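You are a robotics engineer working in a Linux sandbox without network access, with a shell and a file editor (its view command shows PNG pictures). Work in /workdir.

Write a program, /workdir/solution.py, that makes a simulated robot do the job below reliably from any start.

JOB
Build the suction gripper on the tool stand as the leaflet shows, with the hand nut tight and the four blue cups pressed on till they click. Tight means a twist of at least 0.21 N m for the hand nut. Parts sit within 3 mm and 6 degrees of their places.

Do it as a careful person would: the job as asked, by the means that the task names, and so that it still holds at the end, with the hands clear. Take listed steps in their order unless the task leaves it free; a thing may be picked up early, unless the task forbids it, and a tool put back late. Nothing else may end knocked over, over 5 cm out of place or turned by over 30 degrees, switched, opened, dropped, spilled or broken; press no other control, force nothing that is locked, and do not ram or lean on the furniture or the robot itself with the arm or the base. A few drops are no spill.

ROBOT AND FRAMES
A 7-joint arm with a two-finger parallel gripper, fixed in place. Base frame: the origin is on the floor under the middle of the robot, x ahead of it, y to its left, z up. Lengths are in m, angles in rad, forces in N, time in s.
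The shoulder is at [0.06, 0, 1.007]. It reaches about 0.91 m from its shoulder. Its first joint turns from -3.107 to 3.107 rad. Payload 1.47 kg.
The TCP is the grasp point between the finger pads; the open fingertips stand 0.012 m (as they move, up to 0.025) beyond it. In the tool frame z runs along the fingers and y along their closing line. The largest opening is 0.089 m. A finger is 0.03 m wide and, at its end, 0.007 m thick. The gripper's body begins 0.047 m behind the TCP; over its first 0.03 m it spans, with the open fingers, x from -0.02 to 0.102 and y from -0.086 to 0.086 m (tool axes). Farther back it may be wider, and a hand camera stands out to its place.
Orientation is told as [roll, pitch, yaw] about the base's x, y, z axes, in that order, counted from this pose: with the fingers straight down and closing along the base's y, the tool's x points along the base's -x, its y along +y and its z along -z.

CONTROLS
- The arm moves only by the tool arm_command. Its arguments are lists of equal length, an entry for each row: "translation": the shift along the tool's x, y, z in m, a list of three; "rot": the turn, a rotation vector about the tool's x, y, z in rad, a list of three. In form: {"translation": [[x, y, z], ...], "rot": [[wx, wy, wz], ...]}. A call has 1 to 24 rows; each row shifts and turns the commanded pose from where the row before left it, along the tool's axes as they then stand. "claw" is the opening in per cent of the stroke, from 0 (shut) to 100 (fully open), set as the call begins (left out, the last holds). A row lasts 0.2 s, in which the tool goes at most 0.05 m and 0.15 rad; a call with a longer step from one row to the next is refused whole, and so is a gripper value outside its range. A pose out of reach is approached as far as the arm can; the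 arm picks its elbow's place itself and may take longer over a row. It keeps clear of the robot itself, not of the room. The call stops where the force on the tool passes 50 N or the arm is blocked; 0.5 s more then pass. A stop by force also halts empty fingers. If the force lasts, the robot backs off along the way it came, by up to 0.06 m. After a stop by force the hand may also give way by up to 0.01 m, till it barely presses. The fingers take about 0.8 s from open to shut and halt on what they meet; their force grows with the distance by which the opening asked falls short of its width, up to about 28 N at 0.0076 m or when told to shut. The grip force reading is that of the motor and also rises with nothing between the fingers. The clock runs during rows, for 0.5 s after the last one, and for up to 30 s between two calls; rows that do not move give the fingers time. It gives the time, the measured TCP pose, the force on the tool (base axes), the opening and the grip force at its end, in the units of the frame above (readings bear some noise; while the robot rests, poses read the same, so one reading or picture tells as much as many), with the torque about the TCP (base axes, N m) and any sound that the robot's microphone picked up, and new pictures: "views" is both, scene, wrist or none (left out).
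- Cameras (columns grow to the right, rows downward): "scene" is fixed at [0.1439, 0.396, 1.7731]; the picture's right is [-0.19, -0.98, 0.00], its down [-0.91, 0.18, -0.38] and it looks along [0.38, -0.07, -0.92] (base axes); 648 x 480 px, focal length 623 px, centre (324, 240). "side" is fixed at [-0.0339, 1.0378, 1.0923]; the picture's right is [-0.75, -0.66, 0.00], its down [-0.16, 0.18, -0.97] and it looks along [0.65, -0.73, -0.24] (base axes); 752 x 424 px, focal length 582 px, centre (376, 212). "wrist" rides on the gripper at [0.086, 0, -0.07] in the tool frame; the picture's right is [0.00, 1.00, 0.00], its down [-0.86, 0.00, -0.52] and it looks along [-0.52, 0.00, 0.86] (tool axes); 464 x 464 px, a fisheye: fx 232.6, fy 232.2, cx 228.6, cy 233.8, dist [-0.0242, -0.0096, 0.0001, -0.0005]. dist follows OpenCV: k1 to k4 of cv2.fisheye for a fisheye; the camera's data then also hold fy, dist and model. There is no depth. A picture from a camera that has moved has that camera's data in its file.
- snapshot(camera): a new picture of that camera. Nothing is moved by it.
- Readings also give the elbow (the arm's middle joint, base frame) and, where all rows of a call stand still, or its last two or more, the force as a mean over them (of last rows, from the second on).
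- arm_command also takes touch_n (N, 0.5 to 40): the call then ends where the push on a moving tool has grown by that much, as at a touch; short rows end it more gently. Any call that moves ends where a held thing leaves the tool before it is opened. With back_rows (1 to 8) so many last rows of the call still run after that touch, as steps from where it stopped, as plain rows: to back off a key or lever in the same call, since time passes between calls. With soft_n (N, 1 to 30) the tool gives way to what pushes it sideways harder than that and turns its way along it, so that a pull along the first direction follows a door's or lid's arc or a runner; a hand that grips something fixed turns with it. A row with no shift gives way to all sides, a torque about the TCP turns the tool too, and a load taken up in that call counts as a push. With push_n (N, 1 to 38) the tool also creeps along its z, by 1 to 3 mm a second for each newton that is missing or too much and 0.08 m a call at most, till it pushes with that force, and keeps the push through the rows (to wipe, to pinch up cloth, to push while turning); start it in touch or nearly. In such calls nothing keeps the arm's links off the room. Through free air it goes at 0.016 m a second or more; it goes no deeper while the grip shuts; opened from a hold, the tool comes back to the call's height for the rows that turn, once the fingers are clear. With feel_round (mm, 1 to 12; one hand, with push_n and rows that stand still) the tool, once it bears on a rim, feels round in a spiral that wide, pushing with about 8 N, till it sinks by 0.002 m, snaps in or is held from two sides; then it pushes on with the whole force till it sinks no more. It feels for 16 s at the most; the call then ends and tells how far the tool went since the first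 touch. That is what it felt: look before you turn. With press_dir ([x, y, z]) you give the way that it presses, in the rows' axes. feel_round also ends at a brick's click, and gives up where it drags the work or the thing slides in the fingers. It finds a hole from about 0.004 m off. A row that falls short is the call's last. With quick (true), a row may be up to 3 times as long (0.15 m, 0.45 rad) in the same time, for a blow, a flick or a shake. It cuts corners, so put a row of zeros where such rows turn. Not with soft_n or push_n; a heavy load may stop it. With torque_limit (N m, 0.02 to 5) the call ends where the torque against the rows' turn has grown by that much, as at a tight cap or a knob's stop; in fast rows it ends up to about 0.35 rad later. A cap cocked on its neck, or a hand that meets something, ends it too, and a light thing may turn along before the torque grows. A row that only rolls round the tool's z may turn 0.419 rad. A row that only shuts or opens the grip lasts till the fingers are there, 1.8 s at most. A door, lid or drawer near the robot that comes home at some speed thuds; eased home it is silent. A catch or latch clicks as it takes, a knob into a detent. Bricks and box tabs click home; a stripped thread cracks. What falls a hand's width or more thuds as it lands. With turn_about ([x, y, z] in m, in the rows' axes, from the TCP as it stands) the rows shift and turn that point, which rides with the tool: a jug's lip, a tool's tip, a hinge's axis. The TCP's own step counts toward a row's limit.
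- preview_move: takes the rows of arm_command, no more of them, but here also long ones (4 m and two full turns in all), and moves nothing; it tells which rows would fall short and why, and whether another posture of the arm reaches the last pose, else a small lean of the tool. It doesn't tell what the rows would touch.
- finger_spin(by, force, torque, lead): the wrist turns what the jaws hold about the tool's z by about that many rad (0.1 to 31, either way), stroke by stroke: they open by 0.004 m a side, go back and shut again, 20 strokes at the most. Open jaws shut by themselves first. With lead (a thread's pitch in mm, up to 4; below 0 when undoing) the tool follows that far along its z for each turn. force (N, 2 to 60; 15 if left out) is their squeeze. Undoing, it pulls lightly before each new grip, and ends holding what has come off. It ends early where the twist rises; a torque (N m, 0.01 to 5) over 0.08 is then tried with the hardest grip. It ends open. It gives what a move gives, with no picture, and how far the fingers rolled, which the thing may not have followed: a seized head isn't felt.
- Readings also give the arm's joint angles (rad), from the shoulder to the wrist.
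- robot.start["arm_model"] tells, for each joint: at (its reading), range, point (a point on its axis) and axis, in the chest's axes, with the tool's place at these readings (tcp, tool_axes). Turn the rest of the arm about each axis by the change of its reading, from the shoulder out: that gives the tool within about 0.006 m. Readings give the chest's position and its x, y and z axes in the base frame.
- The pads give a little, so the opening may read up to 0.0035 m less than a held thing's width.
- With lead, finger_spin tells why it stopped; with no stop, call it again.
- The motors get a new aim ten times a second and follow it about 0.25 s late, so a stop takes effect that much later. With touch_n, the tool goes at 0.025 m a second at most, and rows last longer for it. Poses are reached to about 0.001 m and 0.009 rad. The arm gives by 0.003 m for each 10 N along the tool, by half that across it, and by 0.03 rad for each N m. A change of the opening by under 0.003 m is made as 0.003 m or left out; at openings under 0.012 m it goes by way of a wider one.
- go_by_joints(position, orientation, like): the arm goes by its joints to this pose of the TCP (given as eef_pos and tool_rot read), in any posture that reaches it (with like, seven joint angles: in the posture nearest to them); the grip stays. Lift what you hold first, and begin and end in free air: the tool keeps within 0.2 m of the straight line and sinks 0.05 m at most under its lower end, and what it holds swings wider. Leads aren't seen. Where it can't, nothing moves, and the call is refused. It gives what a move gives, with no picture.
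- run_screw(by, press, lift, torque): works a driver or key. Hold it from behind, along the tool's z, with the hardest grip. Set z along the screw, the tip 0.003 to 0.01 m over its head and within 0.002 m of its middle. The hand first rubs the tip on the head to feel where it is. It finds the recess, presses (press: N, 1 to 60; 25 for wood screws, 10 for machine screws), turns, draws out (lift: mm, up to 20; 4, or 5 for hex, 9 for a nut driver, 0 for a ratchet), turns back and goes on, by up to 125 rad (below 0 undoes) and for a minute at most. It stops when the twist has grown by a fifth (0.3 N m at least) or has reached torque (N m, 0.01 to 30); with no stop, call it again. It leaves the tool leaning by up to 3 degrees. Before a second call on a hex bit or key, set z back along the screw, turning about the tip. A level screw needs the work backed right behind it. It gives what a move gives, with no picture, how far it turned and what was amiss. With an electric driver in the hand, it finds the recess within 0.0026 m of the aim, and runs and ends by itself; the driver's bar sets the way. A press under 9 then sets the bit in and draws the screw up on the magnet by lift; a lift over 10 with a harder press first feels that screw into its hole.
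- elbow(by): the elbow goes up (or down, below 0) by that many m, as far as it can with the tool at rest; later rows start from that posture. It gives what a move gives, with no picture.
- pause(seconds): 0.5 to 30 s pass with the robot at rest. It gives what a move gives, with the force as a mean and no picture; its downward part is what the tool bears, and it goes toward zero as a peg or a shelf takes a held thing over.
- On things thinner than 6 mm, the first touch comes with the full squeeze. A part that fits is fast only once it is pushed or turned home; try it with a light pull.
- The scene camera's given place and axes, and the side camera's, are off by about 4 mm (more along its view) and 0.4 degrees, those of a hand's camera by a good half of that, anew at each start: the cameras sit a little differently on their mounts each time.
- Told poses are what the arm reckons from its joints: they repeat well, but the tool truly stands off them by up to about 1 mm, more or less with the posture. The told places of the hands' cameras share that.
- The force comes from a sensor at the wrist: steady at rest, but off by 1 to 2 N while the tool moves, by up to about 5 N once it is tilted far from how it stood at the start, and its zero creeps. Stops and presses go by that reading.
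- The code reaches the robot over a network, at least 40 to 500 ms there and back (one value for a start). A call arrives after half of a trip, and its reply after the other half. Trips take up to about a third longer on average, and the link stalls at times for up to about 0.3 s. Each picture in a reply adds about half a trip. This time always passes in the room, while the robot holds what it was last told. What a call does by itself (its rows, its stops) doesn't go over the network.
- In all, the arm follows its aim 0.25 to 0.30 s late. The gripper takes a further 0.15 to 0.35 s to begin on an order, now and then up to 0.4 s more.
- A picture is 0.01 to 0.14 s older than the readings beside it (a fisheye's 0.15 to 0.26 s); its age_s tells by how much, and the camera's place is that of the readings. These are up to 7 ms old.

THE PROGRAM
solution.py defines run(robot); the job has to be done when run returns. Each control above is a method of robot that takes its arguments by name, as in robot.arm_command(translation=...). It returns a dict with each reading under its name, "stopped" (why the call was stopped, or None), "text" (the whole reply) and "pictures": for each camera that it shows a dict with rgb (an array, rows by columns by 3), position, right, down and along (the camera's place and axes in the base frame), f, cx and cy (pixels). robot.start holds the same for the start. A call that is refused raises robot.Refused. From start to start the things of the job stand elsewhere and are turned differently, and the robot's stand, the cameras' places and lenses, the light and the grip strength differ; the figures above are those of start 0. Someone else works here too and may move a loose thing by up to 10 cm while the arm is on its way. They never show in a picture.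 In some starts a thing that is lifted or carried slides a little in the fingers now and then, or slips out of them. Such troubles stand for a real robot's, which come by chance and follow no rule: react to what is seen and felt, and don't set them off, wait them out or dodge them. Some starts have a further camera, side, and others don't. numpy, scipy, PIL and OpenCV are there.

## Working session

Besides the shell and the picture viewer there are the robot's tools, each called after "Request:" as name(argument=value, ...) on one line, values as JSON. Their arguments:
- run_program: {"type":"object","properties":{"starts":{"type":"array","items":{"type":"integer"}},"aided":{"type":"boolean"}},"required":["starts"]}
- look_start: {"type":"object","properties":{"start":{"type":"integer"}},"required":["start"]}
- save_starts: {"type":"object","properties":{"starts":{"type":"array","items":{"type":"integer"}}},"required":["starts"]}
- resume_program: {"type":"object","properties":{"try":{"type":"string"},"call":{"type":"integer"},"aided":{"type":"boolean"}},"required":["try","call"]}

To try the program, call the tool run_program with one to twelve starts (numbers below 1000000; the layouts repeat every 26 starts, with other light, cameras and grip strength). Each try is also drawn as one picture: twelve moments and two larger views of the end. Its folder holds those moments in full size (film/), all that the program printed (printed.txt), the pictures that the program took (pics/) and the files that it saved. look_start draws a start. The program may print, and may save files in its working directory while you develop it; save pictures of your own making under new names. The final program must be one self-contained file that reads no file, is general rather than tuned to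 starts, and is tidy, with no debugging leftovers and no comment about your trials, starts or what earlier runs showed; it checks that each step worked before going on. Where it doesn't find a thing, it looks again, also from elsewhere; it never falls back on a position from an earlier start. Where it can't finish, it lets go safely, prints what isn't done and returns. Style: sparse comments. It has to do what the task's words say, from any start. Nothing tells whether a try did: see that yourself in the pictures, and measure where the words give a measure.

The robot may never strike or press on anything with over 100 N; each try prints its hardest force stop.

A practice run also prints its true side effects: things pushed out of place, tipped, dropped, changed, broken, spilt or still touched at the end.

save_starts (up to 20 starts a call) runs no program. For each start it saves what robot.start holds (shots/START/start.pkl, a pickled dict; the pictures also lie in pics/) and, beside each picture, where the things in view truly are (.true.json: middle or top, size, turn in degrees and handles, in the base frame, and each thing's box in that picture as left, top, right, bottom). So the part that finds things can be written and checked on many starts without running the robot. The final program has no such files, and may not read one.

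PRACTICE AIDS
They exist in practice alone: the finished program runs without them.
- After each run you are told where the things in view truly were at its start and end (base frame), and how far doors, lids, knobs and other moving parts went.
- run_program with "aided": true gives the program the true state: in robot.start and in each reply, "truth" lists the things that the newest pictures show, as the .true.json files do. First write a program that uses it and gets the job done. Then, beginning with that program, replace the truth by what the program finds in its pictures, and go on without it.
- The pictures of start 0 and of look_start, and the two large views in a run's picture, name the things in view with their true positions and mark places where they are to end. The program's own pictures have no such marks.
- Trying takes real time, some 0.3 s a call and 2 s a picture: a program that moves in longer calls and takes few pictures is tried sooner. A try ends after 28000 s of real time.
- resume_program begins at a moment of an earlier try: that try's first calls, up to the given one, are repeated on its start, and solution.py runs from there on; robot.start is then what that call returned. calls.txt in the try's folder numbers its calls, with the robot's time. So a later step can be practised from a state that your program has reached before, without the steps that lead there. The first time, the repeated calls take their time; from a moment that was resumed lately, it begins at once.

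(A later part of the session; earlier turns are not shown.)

```bash
cd /workdir && cat src/f_bench.py
```

```text
# ---------------------------------------------------------------- knowing the bench

ORDER = {MANIFOLD: 1, STEM: 4, RETAINER: 1, NUT: 1, CUP: 4}
LOOK_OPENING = 0.03
OVERVIEW = [(0.61, 0.8), (0.61, 0.27), (0.61, -0.27), (0.61, -0.8), (0.42, -0.55), (0.42, 0.1), (0.42, 0.75)]


def on_table(distance, angle):
    return SHOULDER * [1, 1, 0] + flat(angle) * distance + UP * TABLE


def of_shape(things, shape):
    return [thing for thing in things if thing.shape is shape]


class Bench:
    """Keeps track of where everything is, and gets the hand about."""

    def __init__(self, robot):
        self.arm = Arm(robot)
        self.fixtures, self.built, self.loose = [], [], []
        self.stand = self.load = None
        self.overviews = []

    def things(self, but=None):
        return [thing for thing in self.fixtures + self.built + self.loose if thing is not but]

    def solids(self, but=None):
        return [thing for thing in self.things(but) if thing.shape is not LEAFLET]

    def floor(self, p):
        for _, tray in of_shape(self.fixtures, TRAY):
            x, y, _ = tray.local(p)
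            if abs(x) < 0.087 and abs(y) < 0.104:
                return TABLE + (0.019 if x > 0.051 else 0.005)
        return TABLE

    def in_the_open(self, p):
        behind = [pose.local(p) for _, pose in of_shape(self.fixtures, LEAFLET)]
        return (0.15 < reach(p) < 0.95 and abs(bearing(p)) < 1.25
                and not any(x > 0.005 and abs(y) < 0.225 for x, y, _ in behind))

    def travel(self, goal, opening=None):
        arm = self.arm
        path = Obstacles(self.things()).route(arm.hand, goal, max(arm.width, opening or 0), self.load)
        arm.go(*path, step=0.016 if self.load else 0.035, rest=1, opening=opening)
        if length(arm.hand.p - goal.p) > 0.015 or length(turn_vector(arm.hand.R.T @ goal.R)) > 0.1:
            raise Hitch("the arm doesn't get there")

    def rest(self):
        self.travel(self.vantage(on_table(0.58, np.clip(bearing(self.arm.hand.p), -0.6, 0.6)), 0.38))

    def unwind(self):
        """Brings the elbow back over the arm if it has wandered aside."""
        if abs(self.arm.joints[2]) > 0.5:
            try:
                self.rest()
            except Hitch:
                if self.arm.hand.p[2] < TABLE + 0.2:
                    raise
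            self.arm.by_joints(self.arm.hand)

    def vantage(self, point, height, side=0.0):
        """A free pose from which the camera, at that height and that far to the left, sees the point."""
        out = bearing(point)
        tilt = np.clip((reach(point) - 0.3) * 2.2, 0, LENS_PITCH)
        lens = point * [1, 1, 0] + UP * (TABLE + height) + flat(out + QUARTER) * side
        lens += flat(out) * (lens[2] - point[2]) * np.tan(LENS_PITCH - tilt - 0.24)
        obstacles = Obstacles(self.things())
        for _ in range(12):
            hand = eyeing(lens, 0, out, tilt)
            if slack(hand) > 0.01 and (obstacles.gaps(hand_shape(LOOK_OPENING), hand) > 0.015).all():
                break
            lens += UP * 0.01 + flat(out) * 0.02 * np.sign(0.5 - reach(lens))
        return hand

    def look_from(self, hand):
        self.travel(hand, LOOK_OPENING)
        return self.arm.look()

    def stereo(self, point, height):
        hands = [self.vantage(point, height, side) for side in (-0.085, 0.085)]
        return [self.look_from(hand) for hand in sorted(hands, key=lambda hand: length(hand.p - self.arm.hand.p))]

    def overview(self, turned=0.0):
        return [self.look_from(self.vantage(on_table(distance, angle + turned), 0.38)) for distance, angle in OVERVIEW]

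    def get_bearings(self):
        """Finds the fixtures and the parts, and trims the camera on the stand."""
        arm, views = self.arm, []
        arm.by_joints(self.vantage(on_table(*OVERVIEW[0]), 0.38))
        for turned in (0.0, 0.25, -0.25):
            views += self.overview(turned)
            leaflet = find_leaflet(views)
            self.fixtures = [Thing(LEAFLET, leaflet)] if leaflet else []
            stands = spot(views, STAND, self.fixtures, self.floor, self.in_the_open)
            if stands and leaflet:
                break
        if not stands:
            raise Hitch("the tool stand is not to be seen")
        self.stand = Thing(STAND, stands[0][1])
        self.fixtures.append(self.stand)
        top, out = self.stand.pose.p + UP * 0.04, bearing(self.stand.pose.p)
        close = [self.look_from(eyeing(top, 0.22, out + swing, tilt))
                 for swing, tilt in ((1.3, 0), (0, LENS_PITCH), (-1.3, 0))]
        arm.trim, self.stand.pose = calibrate(close, self.stand.pose)
        for view in views + close:
            view.retrim(arm.trim)
        self.overviews = views
        self.fixtures += [Thing(TRAY, pose) for _, pose in spot(views, TRAY, self.fixtures, self.floor,
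                                                                self.in_the_open, least=0.55)]
        self.recognise(views + close)

    def missing(self):
        present = self.built + self.loose + ([self.load] if self.load else [])
        counts = {shape: count - len(of_shape(present, shape)) for shape, count in ORDER.items()}
        return {shape: count for shape, count in counts.items() if count > 0}

    def recognise(self, views, heights=(0.0,), wanted=None):
        """Adds those of the missing parts that the pictures show."""
        for shape in (RETAINER, MANIFOLD, STEM, CUP, NUT):
            if shape in self.missing():
                levels = (*heights, POST_TOP) if shape is RETAINER else heights
                for _, pose in spot(views, shape, self.things(), self.floor, wanted or self.in_the_open,
                                    self.missing()[shape], levels):
                    self.loose.append(Thing(shape, pose))
                    if shape is RETAINER and abs(pose.p[2] - TABLE - POST_TOP) < MM and not of_shape(self.fixtures, POST):
                        self.fixtures.append(Thing(POST, pose.shifted(-UP * POST_TOP)))

    def search(self):
        """Looks all over the table, and on the stand, till every part is found."""
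        for turned in (0.0, 0.25, -0.25):
            if not self.missing():
                return
            views = self.overview(turned)
            self.review(views)
            if self.missing():
                views = self.stereo(self.stand.middle, 0.28)
                for level in (0.0, 0.025, 0.05, 0.075, 0.1):
                    self.recognise(views, level + np.arange(0, 0.025, 0.005) * (level > 0),
                                   lambda p: length((p - self.stand.middle)[:2]) < 0.1)

    def review(self, views):
        """Forgets the loose parts that have left their places and seeks them anew. Returns whether any had."""
        gone = [part for part in self.loose if has_left(views, part, self.things(but=part))]
        self.loose = [part for part in self.loose if part not in gone]
        if len(views) > 1:
            self.recognise(views)
        return bool(gone)

    def measure(self, part, views, levels):
        """Fits the part's pose. Returns whether it stands squarely on one of the levels; None if it doesn't show."""
        shape, others = part.shape, self.solids(but=part)
        pose, share = fit(views, shape, part.pose, [4, 4, 3, 6, 6, 6], reach=6, others=others)
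        if share < 0.25:
            return None
        part.pose = pose
        level = min(levels, key=lambda height: abs(height - pose.p[2]))
        amiss = max(pose.lean / 0.07, abs(pose.p[2] - level) / 0.0025)
        if amiss > 2.2:
            return False
        square = pose.turned(turn_between(pose.axis, UP), part.middle)
        square.p[2] = level
        square, met = fit(views, shape, square, [2, 2, 0.01, 0.01, 0.01, 3], reach=2, others=others)
        if amiss > 1 and met < share - 0.1:
            return False
        part.pose = square
        return True

    def examine(self, part):
        """Takes a close look at the part and its neighbours. Returns whether it was where it was thought to be."""
        views = self.stereo(part.middle, 0.22 if part.middle[2] < TABLE + 0.04 else 0.28)
        self.review(views)
        for near in list(self.loose):
            if length(near.middle - part.middle) < 0.07 + near.shape.radius + part.shape.radius:
                if self.measure(near, views, [self.floor(near.middle), TABLE + POST_TOP]) is None and near is part:
                    self.loose.remove(part)
                    self.recognise(views)
        return part in self.loose

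    def free_spots(self, part):
        """A few bare places on the table, the roomiest and nearest first."""
        polar = lattice(np.arange(0.4, 0.57, 0.04), np.arange(-0.9, 0.91, 0.06))
        spots = np.array([on_table(*place) for place in polar])
        taken = np.vstack([thing.cloud for thing in self.things(but=part)])[:, :2]
        room = np.array([length(taken - place[:2]).min() for place in spots]) - part.shape.radius
        merit = (np.minimum(room, 0.08) - 0.1 * length(spots - part.middle) - 0.15 * np.abs(polar[:, 0] - 0.48)
                 - 0.1 * (length(spots - self.stand.pose.p) < 0.17))
        for radius, worth in ((0.04, 0.1), (0.12, 0.04)):
            around = spots[:, None] + radius * np.array([flat(a) for a in np.arange(0, 6.2, 0.4)])
            bare = np.max([view.sample(view.pixels(around), view.colours["bare"]) for view in self.overviews], 0)
            merit -= worth * (bare.mean(1) < 0.8)
        return [spots[i] for i in np.argsort(-merit)[:6] if room[i] > 0.025]

    def places(self, shape):
        """The poses in which parts of this shape belong."""
        stand = self.stand.pose
        manifold = next((pose for _, pose in of_shape(self.built, MANIFOLD)), stand.shifted(UP * SEAT))
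        stems = [manifold * Pose(flat(k * QUARTER) * HOLE_CIRCLE + UP * (MANIFOLD.height - SPIGOT)) for k in range(4)]
        if shape is CUP and len(of_shape(self.built, STEM)) == 4:
            stems = [pose for _, pose in of_shape(self.built, STEM)]
        return {MANIFOLD: [stand.shifted(UP * SEAT)], STEM: stems,
                RETAINER: [manifold.shifted(UP * (MANIFOLD.height + COLLAR))],
                NUT: [stand.shifted(UP * (SEAT + MANIFOLD.height + COLLAR + RETAINER.height))],
                CUP: [stem.shifted(UP * (STEM.height - SOCKET)) for stem in stems]}[shape]

    def vacancies(self, shape):
        return [place for place in self.places(shape)
                if all(length(place.p - pose.p) > 0.02 for _, pose in of_shape(self.built, shape))]

    def follow(self, views, things, spread):
        """Moves the things, as one, to where the pictures show them."""
        others = [other for other in self.solids() if other not in things]
        move, share = fit(views, Group(things), Pose(), spread, reach=3, others=others)
        for thing in things if share > 0.3 else []:
            thing.pose = move * thing.pose

    def inspect(self, newest=None):
        """Measures what is built. A part that is not in its place counts as loose again."""
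        views = self.stereo(self.stand.middle, 0.28)
        older = [part for part in self.built if part is not newest]
        self.follow(views, [self.stand] + older, [1, 1, 0.01, 0.01, 0.01, 0.01])
        if older:
            self.follow(views, older, [0.2, 0.2, 0.01, 0.01, 0.01, 2])
        self.built = [part for part in self.built if part is newest or not has_left(views, part, self.things(but=part))]
        if newest:
            place = min(self.places(newest.shape), key=lambda pose: length(pose.p - newest.pose.p))
            square = self.measure(newest, views, [place.p[2]])
            if not square or length(newest.pose.p - place.p) > 0.003:
                self.built.remove(newest)
                self.loose += [newest] * (square is not None)
        self.review(views)
```

```bash
cd /workdir && cat src/g_job.py
```

```text
# ---------------------------------------------------------------- the job

# Over the table: what each part has to get past on its way down, and the lowest height at which it can catch.
WAY_IN = {MANIFOLD: (0.077, 0.050), STEM: (0.055, 0.052), RETAINER: (0.099, 0.073), NUT: (0.077, 0.075),
          CUP: (0.099, 0.097)}
FEELERS = np.array([(0, 0), (0, 0), (1, 0), (0, 1), (-1, 0), (0, -1), (1, 1), (-1, 1), (-1, -1), (1, -1), (2, 0),
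                    (0, 2), (-2, 0), (0, -2)]) * MM
THREAD_PITCH = 1.5
TIGHT_TWISTS = (0.34, 0.32, 0.3, 0.28)  # for each new grip, all well over the 0.21 N m asked
MOST_HITCHES = 12


def any_heading(place, held):
    return bearing(place) + SWIVELS


def facing(yaw):
    """The headings at which a held cross comes to lie along that yaw."""
    def headings(place, held):
        return yaw - Pose(R=attitude(0, pitch_in_hand(held)) @ held.R).yaw + QUARTER * np.arange(4)
    return headings


class Job(Bench):
    def __init__(self, robot):
        super().__init__(robot)
        self.tight = False
        self.last_seen = None
        self.lost = {}

    # -------- taking and putting

    def check_hold(self):
        """Allows for any slide of the part in the fingers. Returns the picture that tells."""
        view, held = self.arm.look(), self.load.pose
        seen = fit_held(view, self.load.shape, self.last_seen or held, self.solids())
        if seen:
            now = seen * self.last_seen.inv() * held if self.last_seen else held
            if not self.last_seen or length(now.p - held.p) > 0.0012 or length(now.axis - held.axis) > 0.035:
                self.load.pose, self.last_seen = now, seen
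        return view

    def sight(self, part):
        """Puts the part's place right by a new picture from where the hand is."""
        view = self.arm.look()
        if self.review([view]):
            raise Hitch("a part has been moved")
        pose, share = fit([view], *part, [2, 2, 0.01, 0.01, 0.01, 2], others=self.solids(but=part))
        if share > 0.25:
            part.pose = pose

    def take(self, plan):
        arm, part = self.arm, plan.part
        shape, grasp = part.shape, part.pose.inv() * plan.grasp
        rise = max(0.03, TABLE + 0.072 - fingertips(plan.grasp, opening_for(shape)))
        self.travel(plan.grasp.shifted(UP * rise), opening_for(shape))
        self.sight(part)
        arm.settle((part.pose * grasp).shifted(UP * rise))
        if arm.lower(rise - 0.002, 0.008, 6):
            raise Hitch(f"the hand met something on its way to the {shape.name}")
        arm.settle(part.pose * grasp)
        self.sight(part)
        held = arm.hand.inv() * part.pose
        pinch = np.array([0, 0, tip_reach(GRIPS[shape][0]) - 0.01])
        if isinstance(shape, Cross):
            along = max((held.R @ flat(k * QUARTER) for k in range(4)), key=lambda v: v @ (held.p - pinch))
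            held = held.turned(turn_between(along, unit(along * [1, 0, 1])), held.p)
        held = held.turned(turn_between(held.axis, unit(held.axis * [1, 0, 1])), held(shape.middle))
        if isinstance(shape, Round):
            held.R = turn([0, np.arctan2(held.axis[0], held.axis[2]), 0])
        held.p[1] = 0
        arm.grip()
        self.loose.remove(part)
        if not 0.6 < arm.width / GRIPS[shape][0] < 1.12:
            raise Hitch(f"the fingers did not close on the {shape.name}")
        self.load, self.last_seen = Thing(shape, held), None
        self.check_hold()
        arm.shift(UP * 0.015, step=0.005)
        arm.shift(UP * 0.02, step=0.02)

    def let_go(self, into):
        """Opens the fingers and draws the hand up. The part joins that list."""
        shape, held = self.load
        part = Thing(shape, self.arm.hand * held)
        self.load = None
        into.append(part)
        self.arm.open(opening_for(shape))
        self.arm.shift(UP * 0.04, step=0.015)
        return part

    def set_down(self, plan):
        arm, shape = self.arm, self.load.shape
        self.travel(placing(*self.load, plan.place + UP * 0.03, plan.heading, plan.lean))
        self.check_hold()
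        goal = placing(*self.load, plan.place, plan.heading, plan.lean)
        bottom = goal.p[2] + max(TABLE + 0.001 - fingertips(goal, arm.width), -0.003)
        arm.go(Pose([*goal.p[:2], bottom + 0.012], goal.R), step=0.01)
        arm.settle(Pose([*goal.p[:2], bottom + 0.012], goal.R))
        arm.lower(0.012, 0.001, 2.5)
        self.let_go(self.loose)

    # -------- clearing the way

    def blocker(self, plan):
        """The loose part that is most in the way of the plan."""
        obstacles = Obstacles([part for part in self.loose if part is not plan.part])
        shape, held = plan.part.shape, plan.grasp.inv() * plan.part.pose
        hands = plan.grasp, placing(shape, held, plan.place, plan.heading, plan.lean)
        gaps = np.min([obstacles.gaps(hand_shape(opening_for(shape)), hand) for hand in hands], axis=0)
        return obstacles.things[gaps.argmin()]

    def plan_aside(self, part, things):
        """A plan to stand the part on a free spot or, failing that, to lay it there ready to be stood up."""
        obstacles, spots, floor = Obstacles(things), self.free_spots(part), self.floor(part.middle)
        tilts = TILTS if part.pose.lean < 0.7 else np.r_[TILTS, STEEP_TILTS]
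        plan = plan_move(part, floor, obstacles, spots, any_heading, tilts)
        if plan or part.pose.lean < 0.7:
            return plan
        lean = min(part.pose.lean, 1.68)
        return (plan_move(part, floor, obstacles, spots, lambda place, held: [bearing(place)], tilts, lean)
                or plan_move(part, floor, obstacles, spots, lambda place, held: bearing(place) + np.array([-1.8, 1.8]),
                             TILTS, -lean))

    def move_aside(self, part, depth=0):
        plan = self.plan_aside(part, self.things(but=part))
        if plan:
            self.take(plan)
            self.set_down(plan)
            return
        plan = self.plan_aside(part, self.fixtures + self.built)
        if not plan or depth > 2:
            raise Hitch(f"there is no way to take the {part.shape.name}")
        other = self.blocker(plan)
        if self.examine(other):
            self.move_aside(other, depth + 1)

    def crowding(self):
        """A loose part that would be hit, or be hard to take, once those before it are built."""
        earlier = []
        for shape in ORDER:
            alike = [Thing(shape, place) for place in self.vacancies(shape)]
            for i, part in enumerate(self.queue(shape)):
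                if shape is MANIFOLD or length((part.middle - self.stand.middle)[:2]) > 0.14:
                    continue
                things = self.fixtures + self.built + earlier
                coming = Obstacles(earlier + alike * (i > 0))
                plan = self.plan_mount(part, things + alike * (i > 0), things)
                if not plan or plan.cost > 5 or (coming.gaps(*part, np.arange(0, 0.1, 0.015)) < 0.008).any():
                    return part
            earlier += alike
        return None

    # -------- building

    def queue(self, shape):
        return sorted(of_shape(self.loose, shape), key=lambda part: length(part.middle - self.stand.middle))

    def plan_mount(self, part, things, later=None):
        shape, places = part.shape, self.vacancies(part.shape)
        if part.pose.lean > 0.01:
            return None
        headings = facing(places[0].yaw) if isinstance(shape, Cross) else any_heading
        return plan_move(part, self.floor(part.middle), Obstacles(things), [place.p for place in places], headings,
                         TILTS[:1] if shape is NUT else TILTS, later=Obstacles(later or things))

    def advance(self, shape):
        """Does the next thing that it takes to mount a part of this shape."""
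        crowding = self.crowding()
        part = crowding or self.queue(shape)[0]
        if not self.examine(part):
            return
        plan = None if crowding else self.plan_mount(part, self.things(but=part))
        if plan:
            self.take(plan)
            self.mount(plan)
            return
        plan = None if crowding else self.plan_mount(part, self.fixtures + self.built)
        if plan:
            part = self.blocker(plan)
            if not self.examine(part):
                return
        self.move_aside(part)

    def line_up(self, plan, height):
        """Brings the held part over its place, its foot at that height. Returns the hand's pose with it home."""
        arm, shape = self.arm, self.load.shape
        rise = UP * (TABLE + height - plan.place[2])
        arm.settle(placing(*self.load, plan.place + rise, plan.heading), self.load.pose.p)
        view = self.check_hold()
        group = Group([self.stand] + self.built)
        drift, share = fit([view], group, Pose(), [1.5, 1.5, 0.01, 0.01, 0.01, 0.01], reach=3,
                           others=[(shape, arm.hand * self.load.pose)])
        goal = placing(*self.load, plan.place + drift.p * (share > 0.25), plan.heading)
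        arm.settle(goal.shifted(rise), self.load.pose.p)
        return goal

    def foot_height(self):
        return (self.arm.hand * self.load.pose).p[2]

    def slide_home(self, plan):
        """Lowers the part onto its seat, feeling round about wherever it catches."""
        arm, (top, catch) = self.arm, WAY_IN[self.load.shape]
        goal = self.line_up(plan, top + 0.01)
        if self.load.shape is MANIFOLD and not arm.lower(top - catch + 0.004, 0.003, 3):
            goal = self.line_up(plan, catch + 0.006)
        for offset in FEELERS:
            arm.settle(Pose([*(goal.p[:2] + offset), arm.hand.p[2]], goal.R), self.load.pose.p)
            arm.lower(self.foot_height() - plan.place[2] + 0.001, 0.0015, 3)
            if self.foot_height() > plan.place[2] + 0.002:
                self.check_hold()
            if self.foot_height() < TABLE + catch - 0.002:
                if self.foot_height() > plan.place[2] + 0.002:
                    arm.lower(self.foot_height() - plan.place[2], 0.001, 7)
                return
            arm.shift(UP * 0.003, step=0.003)
        raise Hitch(f"the {self.load.shape.name} does not go on")

    def feel_on(self, plan, push):
        """Sets the part on the tip of its pin and feels round till it sinks on. A cup has to click."""
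        arm, shape = self.arm, self.load.shape
        top, catch = WAY_IN[shape]
        for _ in range(3):
            self.line_up(plan, top + 0.012)
            arm.clicked = False
            arm.lower(0.02, 0.0015, 3)
            arm.move(rest=3, push_n=push, feel_round=4, press_dir=(-UP @ arm.hand.R).tolist())
            if arm.clicked if shape is CUP else self.foot_height() < TABLE + catch:
                return
            arm.shift(UP * (TABLE + top + 0.012 - self.foot_height()), step=0.004)
        raise Hitch(f"the {shape.name} does not go on")

    def screw_down(self, plan):
        """Spins the nut down the stud. Returns it, as a built part."""
        arm, foot = self.arm, (self.arm.hand * self.load.pose).p
        start = Pose([*foot[:2], arm.hand.p[2]], attitude(plan.heading, 0))
        nut, rolled = Thing(NUT, Pose(plan.place)), 0.0
        self.load, arm.gripping = None, False
        for _ in range(8):
            reply = arm.read(arm.robot.finger_spin(by=9.0, force=15, torque=0.3, lead=THREAD_PITCH))
            if arm.width < 0.005:
                raise Hitch("the nut came off the stud")
            rolled += abs(reply.get("fingers rolled", 0))
            self.turn_to(start.shifted(-UP * min(rolled * THREAD_PITCH * MM / (2 * np.pi), foot[2] - plan.place[2])))
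            if reply["stopped"]:
                break
        self.built.append(nut)
        arm.shift(UP * 0.045, step=0.015)
        return nut

    def turn_to(self, goal):
        arm = self.arm
        arm.go(*(between(arm.hand, goal, share) for share in np.linspace(0.1, 1, 10)), rest=1)
        arm.settle(goal)

    def tighten(self):
        """Twists the seated nut with the hardest grip till the wrist feels it tight."""
        arm, nut = self.arm, of_shape(self.built, NUT)[0]
        width, pinch, _ = GRIPS[NUT]
        centre = self.places(NUT)[0].p + UP * (pinch + 0.001 + tip_reach(width) - 0.01)
        goal = Pose(centre, attitude(bearing(centre) + 0.6, 0))
        self.travel(goal.shifted(UP * 0.04), opening_for(NUT) + 0.004)
        pose, share = fit([arm.look()], *nut, [1.5, 1.5, 0.01, 0.01, 0.01, 0.01], others=self.solids(but=nut))
        goal.p[:2] = (pose if share > 0.25 else nut.pose).p[:2]
        arm.settle(goal.shifted(UP * 0.04))
        if arm.lower(0.04, 0.005, 5):
            raise Hitch("the hand met something on its way to the nut")
        for enough in TIGHT_TWISTS:
            arm.settle(goal)
            zero, twists = arm.twist, []
            arm.grip()
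            while arm.gripping and len(twists) < 14 and not self.tight:
                arm.move(arm.hand.turned(yawed(-0.08), arm.hand.p), swing=0.04)
                twists.append(arm.twist - zero)
                self.tight = len(twists) > 2 and np.mean(twists[-3:]) > enough
            arm.open(opening_for(NUT) + 0.004)
            if self.tight:
                break
            self.turn_to(goal)
        arm.shift(UP * 0.045, step=0.015)
        if not self.tight:
            raise Hitch("the nut does not get tight")

    def mount(self, plan):
        shape = self.load.shape
        self.travel(placing(*self.load, [*plan.place[:2], TABLE + WAY_IN[shape][0] + 0.02], plan.heading))
        if shape in (NUT, CUP):
            self.feel_on(plan, 8 if shape is NUT else 20)
        else:
            self.slide_home(plan)
        self.inspect(self.screw_down(plan) if shape is NUT else self.let_go(self.built))

    def recover(self):
        """Gets the hand up and empty after a hitch."""
        arm = self.arm
        if self.load and arm.width < 0.005:
            self.load = None
        if not self.load:
            arm.open(max(arm.width + 0.008 * arm.gripping, LOOK_OPENING))
        rise = TABLE + (0.14 if self.load else 0.125) - fingertips(arm.hand, arm.width)
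        if rise > 0:
            arm.move(arm.hand.shifted(UP * min(rise, 0.08)), step=0.01)
        if self.stand:
            self.unwind()
        if self.load:
            part = Thing(self.load.shape, arm.hand * self.load.pose)
            place = self.free_spots(part)[0]
            lean = 0.0 if abs(pitch_in_hand(self.load.pose)) < 0.65 else QUARTER
            self.set_down(Plan(0, part, arm.hand, place, bearing(place), lean))
        if self.stand:
            self.inspect()

    def step(self):
        """Does the next thing. Returns False once all is done."""
        due = next((shape for shape in ORDER if self.vacancies(shape)), None) if self.stand else None
        if self.stand and due:
            self.unwind()
        if not self.stand:
            self.get_bearings()
        elif due in (CUP, None) and not self.tight:
            self.tighten()
        elif due is None:
            return False
        else:
            if self.missing() != self.lost or not of_shape(self.loose, due):
                self.search()
                self.lost = self.missing()
            if not of_shape(self.loose, due):
                raise Hitch(f"no {due.name} is to be found")
            self.advance(due)
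        return True

    def undone(self):
        left = [f"{count - len(of_shape(self.built, shape))} x {shape.name}" for shape, count in ORDER.items()
                if len(of_shape(self.built, shape)) < count]
        return left + ["tightening the nut"] * (not self.tight)


def run(robot):
    job = Job(robot)
    hitches, pending = 0, False
    for _ in range(70):
        try:
            if pending:
                job.recover()
            pending = False
            if not job.step():
                break
        except (Hitch, robot.Refused) as hitch:
            print(f"Hitch: {hitch}")
            hitches, pending = hitches + 1, True
            if hitches > MOST_HITCHES:
                break
    try:
        job.rest()
    except (Hitch, robot.Refused):
        pass
    print("Not done: " + ", ".join(job.undone()) if job.undone() else "The gripper is built.")
```

```bash
cd /workdir && cat src/dbg.py; cat ov.sh lg.sh mkr.sh mkx.sh tmp/dev.py tmp/sub.py tmp/y1.py; ls runs | tail -30
```

```text
import pickle,builtins,time,sys,traceback
_log=open('log.txt','w')
def log(*a): builtins.print(*a,file=_log,flush=True)
np.set_printoptions(precision=1,suppress=True,linewidth=200)
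G={}
def ps(q): return f'{(q.p-UP*TABLE*(q.p[2]>.5))*1e3} y{np.degrees(q.yaw):.1f} a{np.degrees(q.axis[:2])}' if q else 'None'
class Tap:
    def __init__(s,r): s.r=r; s.last=r.start; s.calls=0; s.truth=None
    def __getattr__(s,k):
        v=getattr(s.r,k)
        if k in('start','Refused'): return v
        def f(**kw):
            o=v(**kw)
            if k!='preview_move': s.calls+=1
            if 'eef_pos' in o:
                s.last=o
                extra={a:b for a,b in o.items() if a in('heard','fingers rolled','the tool went since the first touch')}
                opts=' '.join(f'{a}={b:.3g}' for a,b in kw.items() if a not in('translation','rot','press_dir','position','orientation','like'))
                log(f'  {"+" if extra or o["stopped"] or "touch_n" in kw else "."}{s.calls} {k[:3]} n{len(kw.get("rot",[]))} {opts or ""} p{(np.array(o["eef_pos"])-UP*TABLE)*1e3} F{o["contact_force"]} T{o["torque"][2]} w{o["width"]*1e3:.1f} j{o["joint angles"][2]:.1f}',extra or '',('STOP '+o['stopped'][:140]) if o['stopped'] else '')
            for cam,pic in o.get('pictures',{}).items():
                s.truth=o.get('truth')
                pickle.dump(dict(pic=pic,cam=cam,truth=o.get('truth'),last={a:b for a,b in s.last.items() if a not in('pictures','truth')}),open(f'v{s.calls:03d}.pkl','wb'))
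            return o
        return f
def tru(shape,pose):
    ts=[t for t in (G['tap'].truth or []) if shape.name in t['name']]
    if not ts: return ''
    t=min(ts,key=lambda t:length(t['centre']-pose(shape.middle)))
    return f"| err {(pose(shape.middle)-t['centre'])*1e3} tilt {t['tilt']}"+(f" yaw {t['yaw']}" if isinstance(shape,Cross) else '')
_fit=fit
def fit(views,shape,prior,*a,**k):
    pose,share=_fit(views,shape,prior,*a,**k)
    if sys._getframe(1).f_code.co_name not in('fit_held','<listcomp>'): log(f'  fit@{G["tap"].calls} {sys._getframe(1).f_code.co_name} {shape.name} {ps(pose)} d{(pose(shape.middle)-prior(shape.middle))*1e3} s{share:.2f}',tru(shape,pose))
    return pose,share
_held=fit_held
def fit_held(view,shape,held,others):
    r=_held(view,shape,held,others)
    log(f'  held@{G["tap"].calls} {shape.name}',r and f'{ps(view.hand*r)} d{(r.p-held.p)*1e3} {tru(shape,view.hand*r)}'); return r
_spot=spot
def spot(views,shape,*a,**k):
    r=_spot(views,shape,*a,**k); log('  spot',shape.name,[f'{s:.2f} {ps(p)}' for s,p in r]); return r
_left=has_left
def has_left(views,thing,others):
    r=_left(views,thing,others)
    if r: log('  LEFT',thing.shape.name,ps(thing.pose),tru(*thing))
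    return r
_plan=plan_move
def plan_move(part,*a,**k):
    t=time.time(); p=_plan(part,*a,**k)
    log('  plan',part.shape.name,f'{time.time()-t:.1f}s',p and f'cost {p.cost:.2f} swivel {swivel(p.grasp):.2f} tilt {np.arcsin(p.grasp.R[2,0]):.2f} -> {(p.place-UP*TABLE)*1e3} swivel {wrap(p.heading-bearing(p.place)):.2f} lean {p.lean:.2f}')
    return p
def _wrap(cls,name):
    f=getattr(cls,name)
    def g(self,*a,**k):
        log(f'[{G["tap"].calls}] {name}',*[x.name if hasattr(x,'name') else f'{x.shape.name} {ps(x.pose)}' if isinstance(x,Thing) else '' for x in a],f't={G["tap"].last["time"]}')
        try: return f(self,*a,**k)
        except Hitch as e:
            if not hasattr(e,'seen'): log('HITCH',e); e.seen=1
            raise
        finally:
            if name in('step',): pickle.dump(dict(trim=self.arm.trim,tone=self.arm.tone,tight=self.tight,**{n:[(t.shape.name,t.pose.p,t.pose.R) for t in getattr(self,n)] for n in('fixtures','built','loose')}),open(f's{G["tap"].calls:03d}.pkl','wb'))
    setattr(cls,name,g)
for n in 'get_bearings examine inspect take set_down move_aside mount screw_down tighten recover step overview'.split(): _wrap(Job,n)
_run=run
def run(robot):
    G['tap']=Tap(robot); t=time.time()
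    try: _run(G['tap'])
    except Exception: log(traceback.format_exc()); raise
    log('END',G['tap'].calls,'calls',round(time.time()-t),'s')
MOST_HITCHES=6
def restore(path):
    st=pickle.load(open(path,'rb')); init=Job.__init__
    SH={s.name:s for s in(STEM,CUP,NUT,MANIFOLD,RETAINER,STAND,TRAY,POST,LEAFLET)}
    def f(self,robot):
        init(self,robot); self.arm.trim,self.arm.tone,self.tight=st['trim'],st['tone'],st['tight']
        for n in('fixtures','built','loose'): setattr(self,n,[Thing(SH[a],Pose(p,R)) for a,p,R in st[n]])
        self.stand=of_shape(self.fixtures,STAND)[0]
        for g in st['views']:
            r=g['last']; self.overviews.append(View(g['pic'],Pose(r['eef_pos'],Rotation.from_euler('xyz',r['tool_rot']).as_matrix()@FINGERS_DOWN),r['width'],self.arm.trim,self.arm.tone))
    Job.__init__=f

#!/bin/sh
for d in /workdir/runs/$1*; do echo "== $(basename $d) $(tail -n1 $d/log.txt)"; grep '^\[\|^HITCH\|LEFT' $d/log.txt | grep -v 'step\|inspect\|take\|examine\|set_down\|bearings\|screw_down' | awk '{if($1=="HITCH")printf "!%s | ",substr($0,7); else if($1=="LEFT") printf "LEFT %s ",$2; else printf "%s%s%s ",$1,($2=="mount"?"m":$2),($2=="move_aside"?":"$3:"")}'; echo; done
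#!/bin/sh
# lg.sh RUN_GLOB [from] [to]
grep -v '^  \.\|step\|  plan' /workdir/runs/$1*/log.txt | cut -c1-${W:-150} | sed -n "${2:-1},${3:-400}p"
#!/bin/sh
# mkr.sh RUN CALL : solution that resumes with the state saved at that call
cd /workdir; python3 - "$1" "$2" <<'PY'
import pickle,sys,glob
d=glob.glob(f'/workdir/runs/{sys.argv[1]}*')[0]; st=pickle.load(open(f'{d}/s{int(sys.argv[2]):03d}.pkl','rb'))
st['views']=[pickle.load(open(f'{d}/v{n:03d}.pkl','rb')) for n in (3,5,7,9,11,13,15)]
pickle.dump(st,open('/workdir/tmp/state.pkl','wb'))
open('/workdir/tmp/r.py','w').write("\nrestore('/workdir/tmp/state.pkl')\n")
PY
./mk.sh tmp/r.py
#!/bin/sh
cd /workdir; cat src/[a-y]_*.py src/dbg.py > solution.py; echo >> solution.py; cat "$1" >> solution.py
import sys,pickle,glob,time
sys.path.insert(0,'/workdir/tmp')
exec(''.join(open(f).read() for f in sorted(glob.glob('/workdir/src/[a-y]_*.py'))))
from mont import mont
np.set_printoptions(precision=3,suppress=True,linewidth=200)
def L(f): return pickle.load(open(f,'rb'))
def overlay(view,items,size=600,pad=10):
    us=[view.pixels(p(view.outline(s,p,[o for o in items if o[1] is not p])[:,:3])) for s,p in items]; u=np.vstack(us); lo=u.min(0)-pad; sc=size/(u.max(0)+pad-lo).max()
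    im=cv2.warpAffine(view.rgb,np.array([[sc,0,-lo[0]*sc],[0,sc,-lo[1]*sc]]),(size,size),flags=cv2.INTER_CUBIC).clip(0,255).astype(np.uint8)[:,:,::-1].copy()
    for u,c in zip(us,[(0,255,0),(255,255,0),(255,0,255)]*9):
        for q in (u-lo)*sc: cv2.circle(im,tuple(q.round().astype(int)),1,c,-1)
    return im
SH={'manifold':MANIFOLD,'retainer':RETAINER,'stem':STEM,'cup':CUP,'nut':NUT}
def tthings(ts):
    out=[]
    for t in ts:
        sh=SH.get(t['name'].split()[-1])
        if sh: out.append((sh,Pose([*t['centre'][:2],t['foot_top_z'][0]],yawed(np.radians(t['yaw']))),t))
    return out
def V(f,trim=None,tone=None):
    d=L(f); r=d['last']; hand=Pose(r['eef_pos'],Rotation.from_euler('xyz',r['tool_rot']).as_matrix()@FINGERS_DOWN)
    v=View(d['pic'],hand,r['width'],np.zeros(8) if trim is None else trim,tone); v.truth=d['truth']; return v
def bgr(v): return v.rgb.clip(0,255).astype(np.uint8)[:,:,::-1].copy()
def classes(v):
    c=v.colours; im=np.zeros_like(v.rgb)+60
    for n,col in (('grey',(200,200,200)),('dark',(0,200,0)),('brass',(0,220,255)),('red',(0,0,255)),('blue',(255,80,0))): im+=c[n][...,None]*(np.array(col)-im)
    im[~v.clear]*=.4
    return im.astype(np.uint8)
def ps(q): return f'{(q.p*1e3).round(1)} yaw {np.degrees(q.yaw):.1f} lean {np.degrees(q.lean):.1f}'
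def sub(f,*pairs):
    f='/workdir/src/'+f; s=open(f).read()
    for a,b in pairs:
        assert a in s,(f,a)
        s=s.replace(a,b)
    open(f,'w').write(s)
def cut(f,a,b,new):
    f='/workdir/src/'+f; s=open(f).read(); i=s.index(a); j=s.index(b,i) if b else len(s)
    open(f,'w').write(s[:i]+new+s[j:])
import pickle,glob,sys
for d in sorted(glob.glob('/workdir/runs/'+sys.argv[1]+'*')):
    last=None; out=[]
    for f in sorted(glob.glob(d+'/v*.pkl')):
        ts=pickle.load(open(f,'rb'))['truth'] or []
        y=tuple((t['yaw']+45)%90-45 for n in('manifold','retainer') for t in ts if n in t['name'] and .78<t['centre'][2]<.803 and t['foot_top_z'][0]>.77)
        if y and y!=last: out.append(f"{f[-7:-4]}:{'/'.join('%d'%a for a in y)}"); last=y
    print(d[-12:],' '.join(out))
012_start114
012_start115
013_start116
013_start117
013_start118
013_start119
013_start120
013_start121
013_start122
013_start123
013_start124
013_start125
013_start126
013_start127
014_start0
015_start0
016_start0
017_start0
018_start0
019_start0
020_start209
020_start212
020_start215
020_start218
021_start210
021_start211
021_start213
021_start214
021_start241
021_start244
```

```bash
cd /workdir && W=220 ./lg.sh 021_start210 440 560 | tail -70
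```

```text
(no output)
```

```bash
cd /workdir && W=220 ./lg.sh 021_start210 1 2000 | tail -60; ls runs/021_start210/s*.pkl | tr '\n' ' '
```

```text
[455] take  t=977.3
  fit@457 sight cup [692.5 -59.6   0. ] y-0.0 a[-0.  0.] d[-0.7 -0.1  0. ] s0.89 | err [-0.5  0.4 -0.5] tilt 0
  +462 arm n8 touch_n=6 p[692.4 -59.2  31.5] F[-0.3, 0.9, -0.3] T-0.01 w42.5 j0.0  
  fit@464 sight cup [692.3 -59.7   0. ] y-0.0 a[-0.  0.] d[-0.2 -0.   0. ] s0.61 | err [-0.7  0.3 -0.5] tilt 0
  held@466 cup [692.4 -59.4  -0.5] y174.7 a[0.1 0.3] d[-0.  0.  1.] | err [-0.5 -0.3 -1. ] tilt 1
[468] mount  t=996.2
  held@474 cup [638.7 250.5 113.3] y-157.0 a[0.  0.2] d[-0.  -0.2 -3.8] | err [-1.3 -0.4 -1.2] tilt 0
  fit@474 line_up group [-0.6 -0.1  0. ] y-0.0 a[0. 0.] d[-0.6 -0.1 -0. ] s0.82 
  +477 arm n14 touch_n=3 p[638.5 250.6 122.8] F[-0.5, 0.8, -0.6] T0.0 w28.8 j0.2  STOP stopped in row 13: the force on the tool changed by as much as was asked; the commanded pose now lies on the row's line, as far along
  +479 arm n3 push_n=20 feel_round=4 p[638.3 250.2 117. ] F[-1.4, 0.8, -0.1] T-0.01 w28.8 j0.2 {'the tool went since the first touch': [-0.0007, -0.0003, -0.0059], 'heard': 'snap'} STOP stopped in row 3: it sank and bear
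[482] inspect cup [638.2 250.3  91. ] y-157.0 a[-0.9 -0.1] t=1022.5
  fit@486 follow group [-0.3 -0.3 -0. ] y0.0 a[-0. -0.] d[-0.3 -0.2  0. ] s0.83 
  fit@486 follow group [ 0.6 -1.2  0. ] y0.1 a[ 0. -0.] d[ 0. -0.  0.] s0.82 
  fit@486 measure cup [637.9 249.8  92.9] y-157.8 a[1.7 2.7] d[0.3 0.2 1.9] s0.89 | err [-0.7  0.4  1.4] tilt 0
  fit@486 measure cup [638.8 250.1  91.8] y-157.8 a[-0.  0.] d[ 0.5 -0.3  0. ] s0.81 | err [-0.2  0.1  0.3] tilt 0
[486] examine cup [634.2 652.6  11.7] y90.0 a[ 0.  56.9] t=1028.2
  fit@490 measure cup [633.6 653.6   9.5] y90.0 a[-1.8 54.8] d[-1.   0.5  0.1] s0.91 | err [0.2 0.5 0.4] tilt 72
[490] move_aside cup [633.6 653.6   9.5] y90.0 a[-1.8 54.8] t=1036.2
HITCH there is no way to take the cup
[490] recover t=1036.2
[492] inspect t=1039.4
  fit@496 follow group [-0.1  0.1  0. ] y-0.0 a[ 0. -0.] d[-0.1  0.1  0. ] s0.81 
  fit@496 follow group [-0.1  0.2  0. ] y-0.0 a[ 0. -0.] d[-0. -0.  0.] s0.81 
[496] examine cup [633.6 653.6   9.5] y90.0 a[-1.8 54.8] t=1045.7
  fit@500 measure cup [633.6 653.7   9.3] y90.0 a[-2.  54.7] d[-0.   0.1 -0.2] s0.87 | err [0.1 0.6 0.3] tilt 72
[500] move_aside cup [633.6 653.7   9.3] y90.0 a[-2.  54.7] t=1055.1
HITCH there is no way to take the cup
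[500] recover t=1055.1
[502] inspect t=1058.2
  fit@506 follow group [ 0.3 -0.1 -0. ] y-0.0 a[-0. -0.] d[ 0.3 -0.1  0. ] s0.83 
  fit@506 follow group [-0.  0. -0.] y-0.0 a[-0.  0.] d[0. 0. 0.] s0.83 
[506] examine cup [633.6 653.7   9.3] y90.0 a[-2.  54.7] t=1064.5
  fit@510 measure cup [633.6 653.6   8.9] y89.8 a[-1.9 54.7] d[ 0.  -0.1 -0.3] s0.86 | err [ 0.2  0.5 -0.1] tilt 72
[510] move_aside cup [633.6 653.6   8.9] y89.8 a[-1.9 54.7] t=1073.8
HITCH there is no way to take the cup
[510] recover t=1073.8
[512] inspect t=1077.0
  fit@516 follow group [-0.3 -0.   0. ] y-0.0 a[0. 0.] d[-0.3 -0.  -0. ] s0.82 
  fit@516 follow group [-0.2  0.5  0. ] y-0.0 a[-0.  0.] d[-0.  0. -0.] s0.82 
[516] examine cup [633.6 653.6   8.9] y89.8 a[-1.9 54.7] t=1083.3
  fit@520 measure cup [633.8 653.2   9.2] y89.4 a[-2.1 54.7] d[ 0.2 -0.4  0.3] s0.91 | err [0.3 0.1 0.2] tilt 72
[520] move_aside cup [633.8 653.2   9.2] y89.4 a[-2.1 54.7] t=1092.6
HITCH there is no way to take the cup
[520] recover t=1092.6
[522] inspect t=1095.8
  fit@526 follow group [ 0. -0.  0.] y0.0 a[0. 0.] d[ 0.  0. -0.] s0.84 
  fit@526 follow group [ 0.3 -0.6  0. ] y0.0 a[0. 0.] d[ 0.  0. -0.] s0.83 
[526] examine cup [633.8 653.2   9.2] y89.4 a[-2.1 54.7] t=1102.1
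  fit@530 measure cup [633.4 653.5   9.1] y89.3 a[-1.8 54.6] d[-0.3  0.3 -0.1] s0.86 | err [0.  0.4 0.1] tilt 72
[530] move_aside cup [633.4 653.5   9.1] y89.3 a[-1.8 54.6] t=1111.4
HITCH there is no way to take the cup
[530] recover t=1111.4
[532] inspect t=1114.7
  fit@536 follow group [-0.   0.1  0. ] y-0.0 a[ 0. -0.] d[-0.   0.1  0. ] s0.82 
  fit@536 follow group [-0.3  0.5  0. ] y-0.0 a[0. 0.] d[ 0. -0. -0.] s0.82 
[538] examine cup [633.4 653.5   9.1] y89.3 a[-1.8 54.6] t=1128.0
  fit@542 measure cup [633.6 653.4   9.7] y88.5 a[-2.1 54.7] d[ 0.1 -0.1  0.6] s0.89 | err [0.1 0.3 0.7] tilt 72
[542] move_aside cup [633.6 653.4   9.7] y88.5 a[-2.1 54.7] t=1135.4
HITCH there is no way to take the cup
END 543 calls 1199 s
runs/021_start210/s021.pkl runs/021_start210/s044.pkl runs/021_start210/s102.pkl runs/021_start210/s136.pkl runs/021_start210/s170.pkl runs/021_start210/s202.pkl runs/021_start210/s233.pkl runs/021_start210/s265.pkl runs/021_start210/s317.pkl runs/021_start210/s334.pkl runs/021_start210/s353.pkl runs/021_start210/s411.pkl runs/021_start210/s451.pkl runs/021_start210/s486.pkl runs/021_start210/s490.pkl runs/021_start210/s500.pkl runs/021_start210/s510.pkl runs/021_start210/s520.pkl runs/021_start210/s530.pkl runs/021_start210/s542.pkl 
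```

```bash
cd /workdir && python tmp/y1.py 021; python tmp/y1.py 020; cat runs/021_start211/printed.txt | tail -5; ls runs/021_start211 | grep -v '^v\|^s[0-9]'
```

```text
021_start210 077:0 129:-2 163:-1 231:-2 263:-2/-2
021_start211 067:0 178:2 210:1 243:1/0 297:-4/-5
021_start213 048:0 083:1 118:2 150:1 178:2 211:2/2 291:1/2 354:2/2
021_start214 113:0 224:2 298:0/0
021_start241 140:0 196:-1 240:1 431:1/1 547:1/0
021_start244 073:0 137:1 171:2 202:1 233:1/2 295:1/1
020_start209 081:0 161:1 187:0 192:1 200:0 248:0/1 315:0/0 428:0/1 436:0/0
020_start212 079:0 138:-2 198:-1 226:-1/-2
020_start215 078:0 243:1
020_start218 069:0 178:1
Hitch: a part has been moved
The gripper is built.
calls.txt
film
film.png
log.txt
pics
printed.txt
solution.py
```

```bash
cd /workdir && grep -n -A45 'screw_down' runs/021_start211/log.txt | cut -c1-200 | head -120
```

```text
354:[272] screw_down  t=441.4
355-  +273 fin n0 by=9 force=15 torque=0.3 lead=1.5 p[590.2 100.6  94.9] F[0.3, 0.0, 0.1] T0.0 w45.5 j0.0 {'fingers rolled': 9.006} 
356-  .274 arm n24  p[590.4 100.   95. ] F[0.2, 0.1, 0.0] T0.0 w46.0 j0.3  
357-  .275 arm n7  p[590.2 100.7  94.7] F[0.3, 0.2, 0.1] T0.0 w46.0 j0.4  
358-  +276 fin n0 by=9 force=15 torque=0.3 lead=1.5 p[590.2 100.2  92.9] F[0.4, 0.1, -0.1] T0.0 w47.1 j-0.5 {'fingers rolled': 9.006} 
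359-  .277 arm n24  p[590.  100.   93.2] F[0.6, 0.1, 0.0] T0.01 w47.1 j-0.1  
360-  .278 arm n7  p[590.  100.6  93.1] F[0.3, 0.1, 0.0] T-0.01 w47.1 j0.0  
361-  .279 arm n2  p[590.3 100.1  91.8] F[0.3, 0.1, 0.0] T0.0 w47.1 j0.0  
362-  +280 fin n0 by=9 force=15 torque=0.3 lead=1.5 p[590.5 100.7  90.6] F[0.3, 0.2, -0.1] T0.0 w47.6 j-0.5 {'fingers rolled': 9.006} 
363-  .281 arm n24  p[590.6 100.4  90.9] F[0.4, 0.1, 0.2] T-0.01 w47.6 j-0.1  
364-  .282 arm n7  p[590.2 100.9  90.5] F[0.4, 0.1, 0.1] T0.0 w47.6 j0.0  
365-  .283 arm n2  p[590.3 100.9  89.1] F[0.6, 0.0, -0.1] T0.0 w47.6 j0.0  
366-  .284 arm n2  p[590.6 100.8  90.5] F[0.4, 0.0, -0.1] T0.0 w47.6 j0.0  
367-  .285 arm n2  p[590.1 101.   89.1] F[0.4, 0.1, 0.0] T0.01 w47.6 j0.0  
368-  .286 arm n2  p[590.8  99.9  90.3] F[0.3, -0.1, -0.3] T0.0 w47.6 j0.0  
369-  +287 fin n0 by=9 force=15 torque=0.3 lead=1.5 p[590.6 100.4  89. ] F[0.5, 0.3, -0.1] T0.0 w47.6 j-0.5 {'fingers rolled': 9.006} 
370-  .288 arm n24  p[590.9 100.3  89. ] F[0.8, -0.2, -0.3] T-0.01 w47.6 j-0.1  
371-  .289 arm n7  p[590.7 100.4  89.2] F[0.2, -0.2, -0.4] T0.0 w47.6 j0.0  
372-  .290 arm n2  p[590.5 100.1  88.2] F[0.3, 0.0, -0.1] T0.0 w47.6 j0.0  
373-  +291 fin n0 by=9 force=15 torque=0.3 lead=1.5 p[590.7 100.1  89.1] F[0.2, 0.0, -0.2] T0.0 w46.7 j-0.2 {'fingers rolled': 2.321} STOP the twist at the wrist rose to the torque asked for
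374-  .292 arm n21  p[590.4 100.5  88.9] F[0.1, 0.0, -0.1] T-0.01 w46.7 j0.0  
375-  .293 arm n2  p[590.1 100.4  87.5] F[0.2, 0.0, -0.3] T0.0 w46.7 j0.0  
376-  .294 arm n2  p[590.2 100.4  88.6] F[0.3, 0.1, -0.3] T-0.01 w46.7 j0.0  
377-  .295 arm n4  p[590.1 100.1 133.8] F[0.2, 0.1, -0.6] T0.0 w46.7 j0.1  
378-[295] inspect nut [591.  100.9  63.9] y0.0 a[0. 0.] t=631.3
379-  .296 arm n11 claw=33.8 p[514.4  -0.1 175. ] F[0.4, 0.1, -0.5] T-0.01 w29.9 j-0.0  
380-  .298 arm n8 claw=33.8 p[483.2 167.3 176.4] F[0.0, -0.2, 0.0] T0.0 w29.9 j0.6  
381-  fit@299 follow group [-0.  -0.9 -0. ] y-0.0 a[-0.  0.] d[-0.  -0.9  0. ] s0.37 
382-  fit@299 follow group [-8.  52.8 -0. ] y-5.1 a[-0. -0.] d[-1.4 -0.6  0. ] s0.67 
383-  fit@299 measure nut [590.2 100.2  64.7] y-1.5 a[ 1.5 -1.4] d[-0.6 -1.   0.8] s0.87 | err [ 0.4 -0.1  1.2] tilt 0
384-  fit@299 measure nut [590.7  99.8  63.9] y-1.5 a[ 0. -0.] d[ 0.3 -0.1  0. ] s0.83 | err [ 0.7 -0.2  0.4] tilt 0
385-[299] step t=637.0
386-  .300 arm n6  p[478.7 164.7 274.7] F[0.4, 0.0, -0.4] T-0.01 w29.9 j0.3  
387-  .301 go_ n0  p[479.2 164.4 275.3] F[0.5, 0.1, -0.5] T-0.01 w29.9 j0.5  
388-[301] tighten t=641.4
389-  .302 arm n9 claw=53 p[590.7 100.  132. ] F[0.1, 0.1, -0.3] T-0.01 w46.7 j0.5  
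390-  fit@303 tighten nut [590.2 100.4  63.9] y-1.5 a[-0. -0.] d[-0.6  0.5 -0. ] s0.76 | err [0.2 0.4 0.4] tilt 0
391-  +304 arm n9 touch_n=5 p[591.1  99.7  92.2] F[0.1, 0.0, -0.2] T-0.01 w46.7 j0.5  
392-  .305 arm n2  p[589.8 101.7  92.5] F[0.2, 0.1, -0.2] T-0.01 w46.7 j0.5  
393-  .306 arm n2  p[589.4 100.1  92.4] F[0.3, 0.2, -0.4] T0.0 w46.7 j0.5  
394-  .307 arm n2  p[590.5 100.8  92.5] F[0.2, 0.2, -0.5] T0.0 w46.7 j0.5  
395-  .308 arm n1 claw=0 p[590.6 100.7  92.5] F[0.3, 0.4, -0.2] T0.09 w31.5 j0.5  
396-  .309 arm n2  p[590.7 100.9  92.5] F[0.7, -0.5, -0.2] T0.38 w32.0 j0.4  
397-  .310 arm n3  p[590.6 100.8  92.5] F[0.4, -0.5, -0.2] T0.31 w32.0 j0.4  
398-  .311 arm n2  p[590.6 100.7  92.4] F[0.1, 0.1, -0.5] T0.26 w32.0 j0.4  
399-  .312 arm n3  p[590.8 100.8  92.4] F[0.2, -0.1, -0.4] T0.19 w31.5 j0.4  
```

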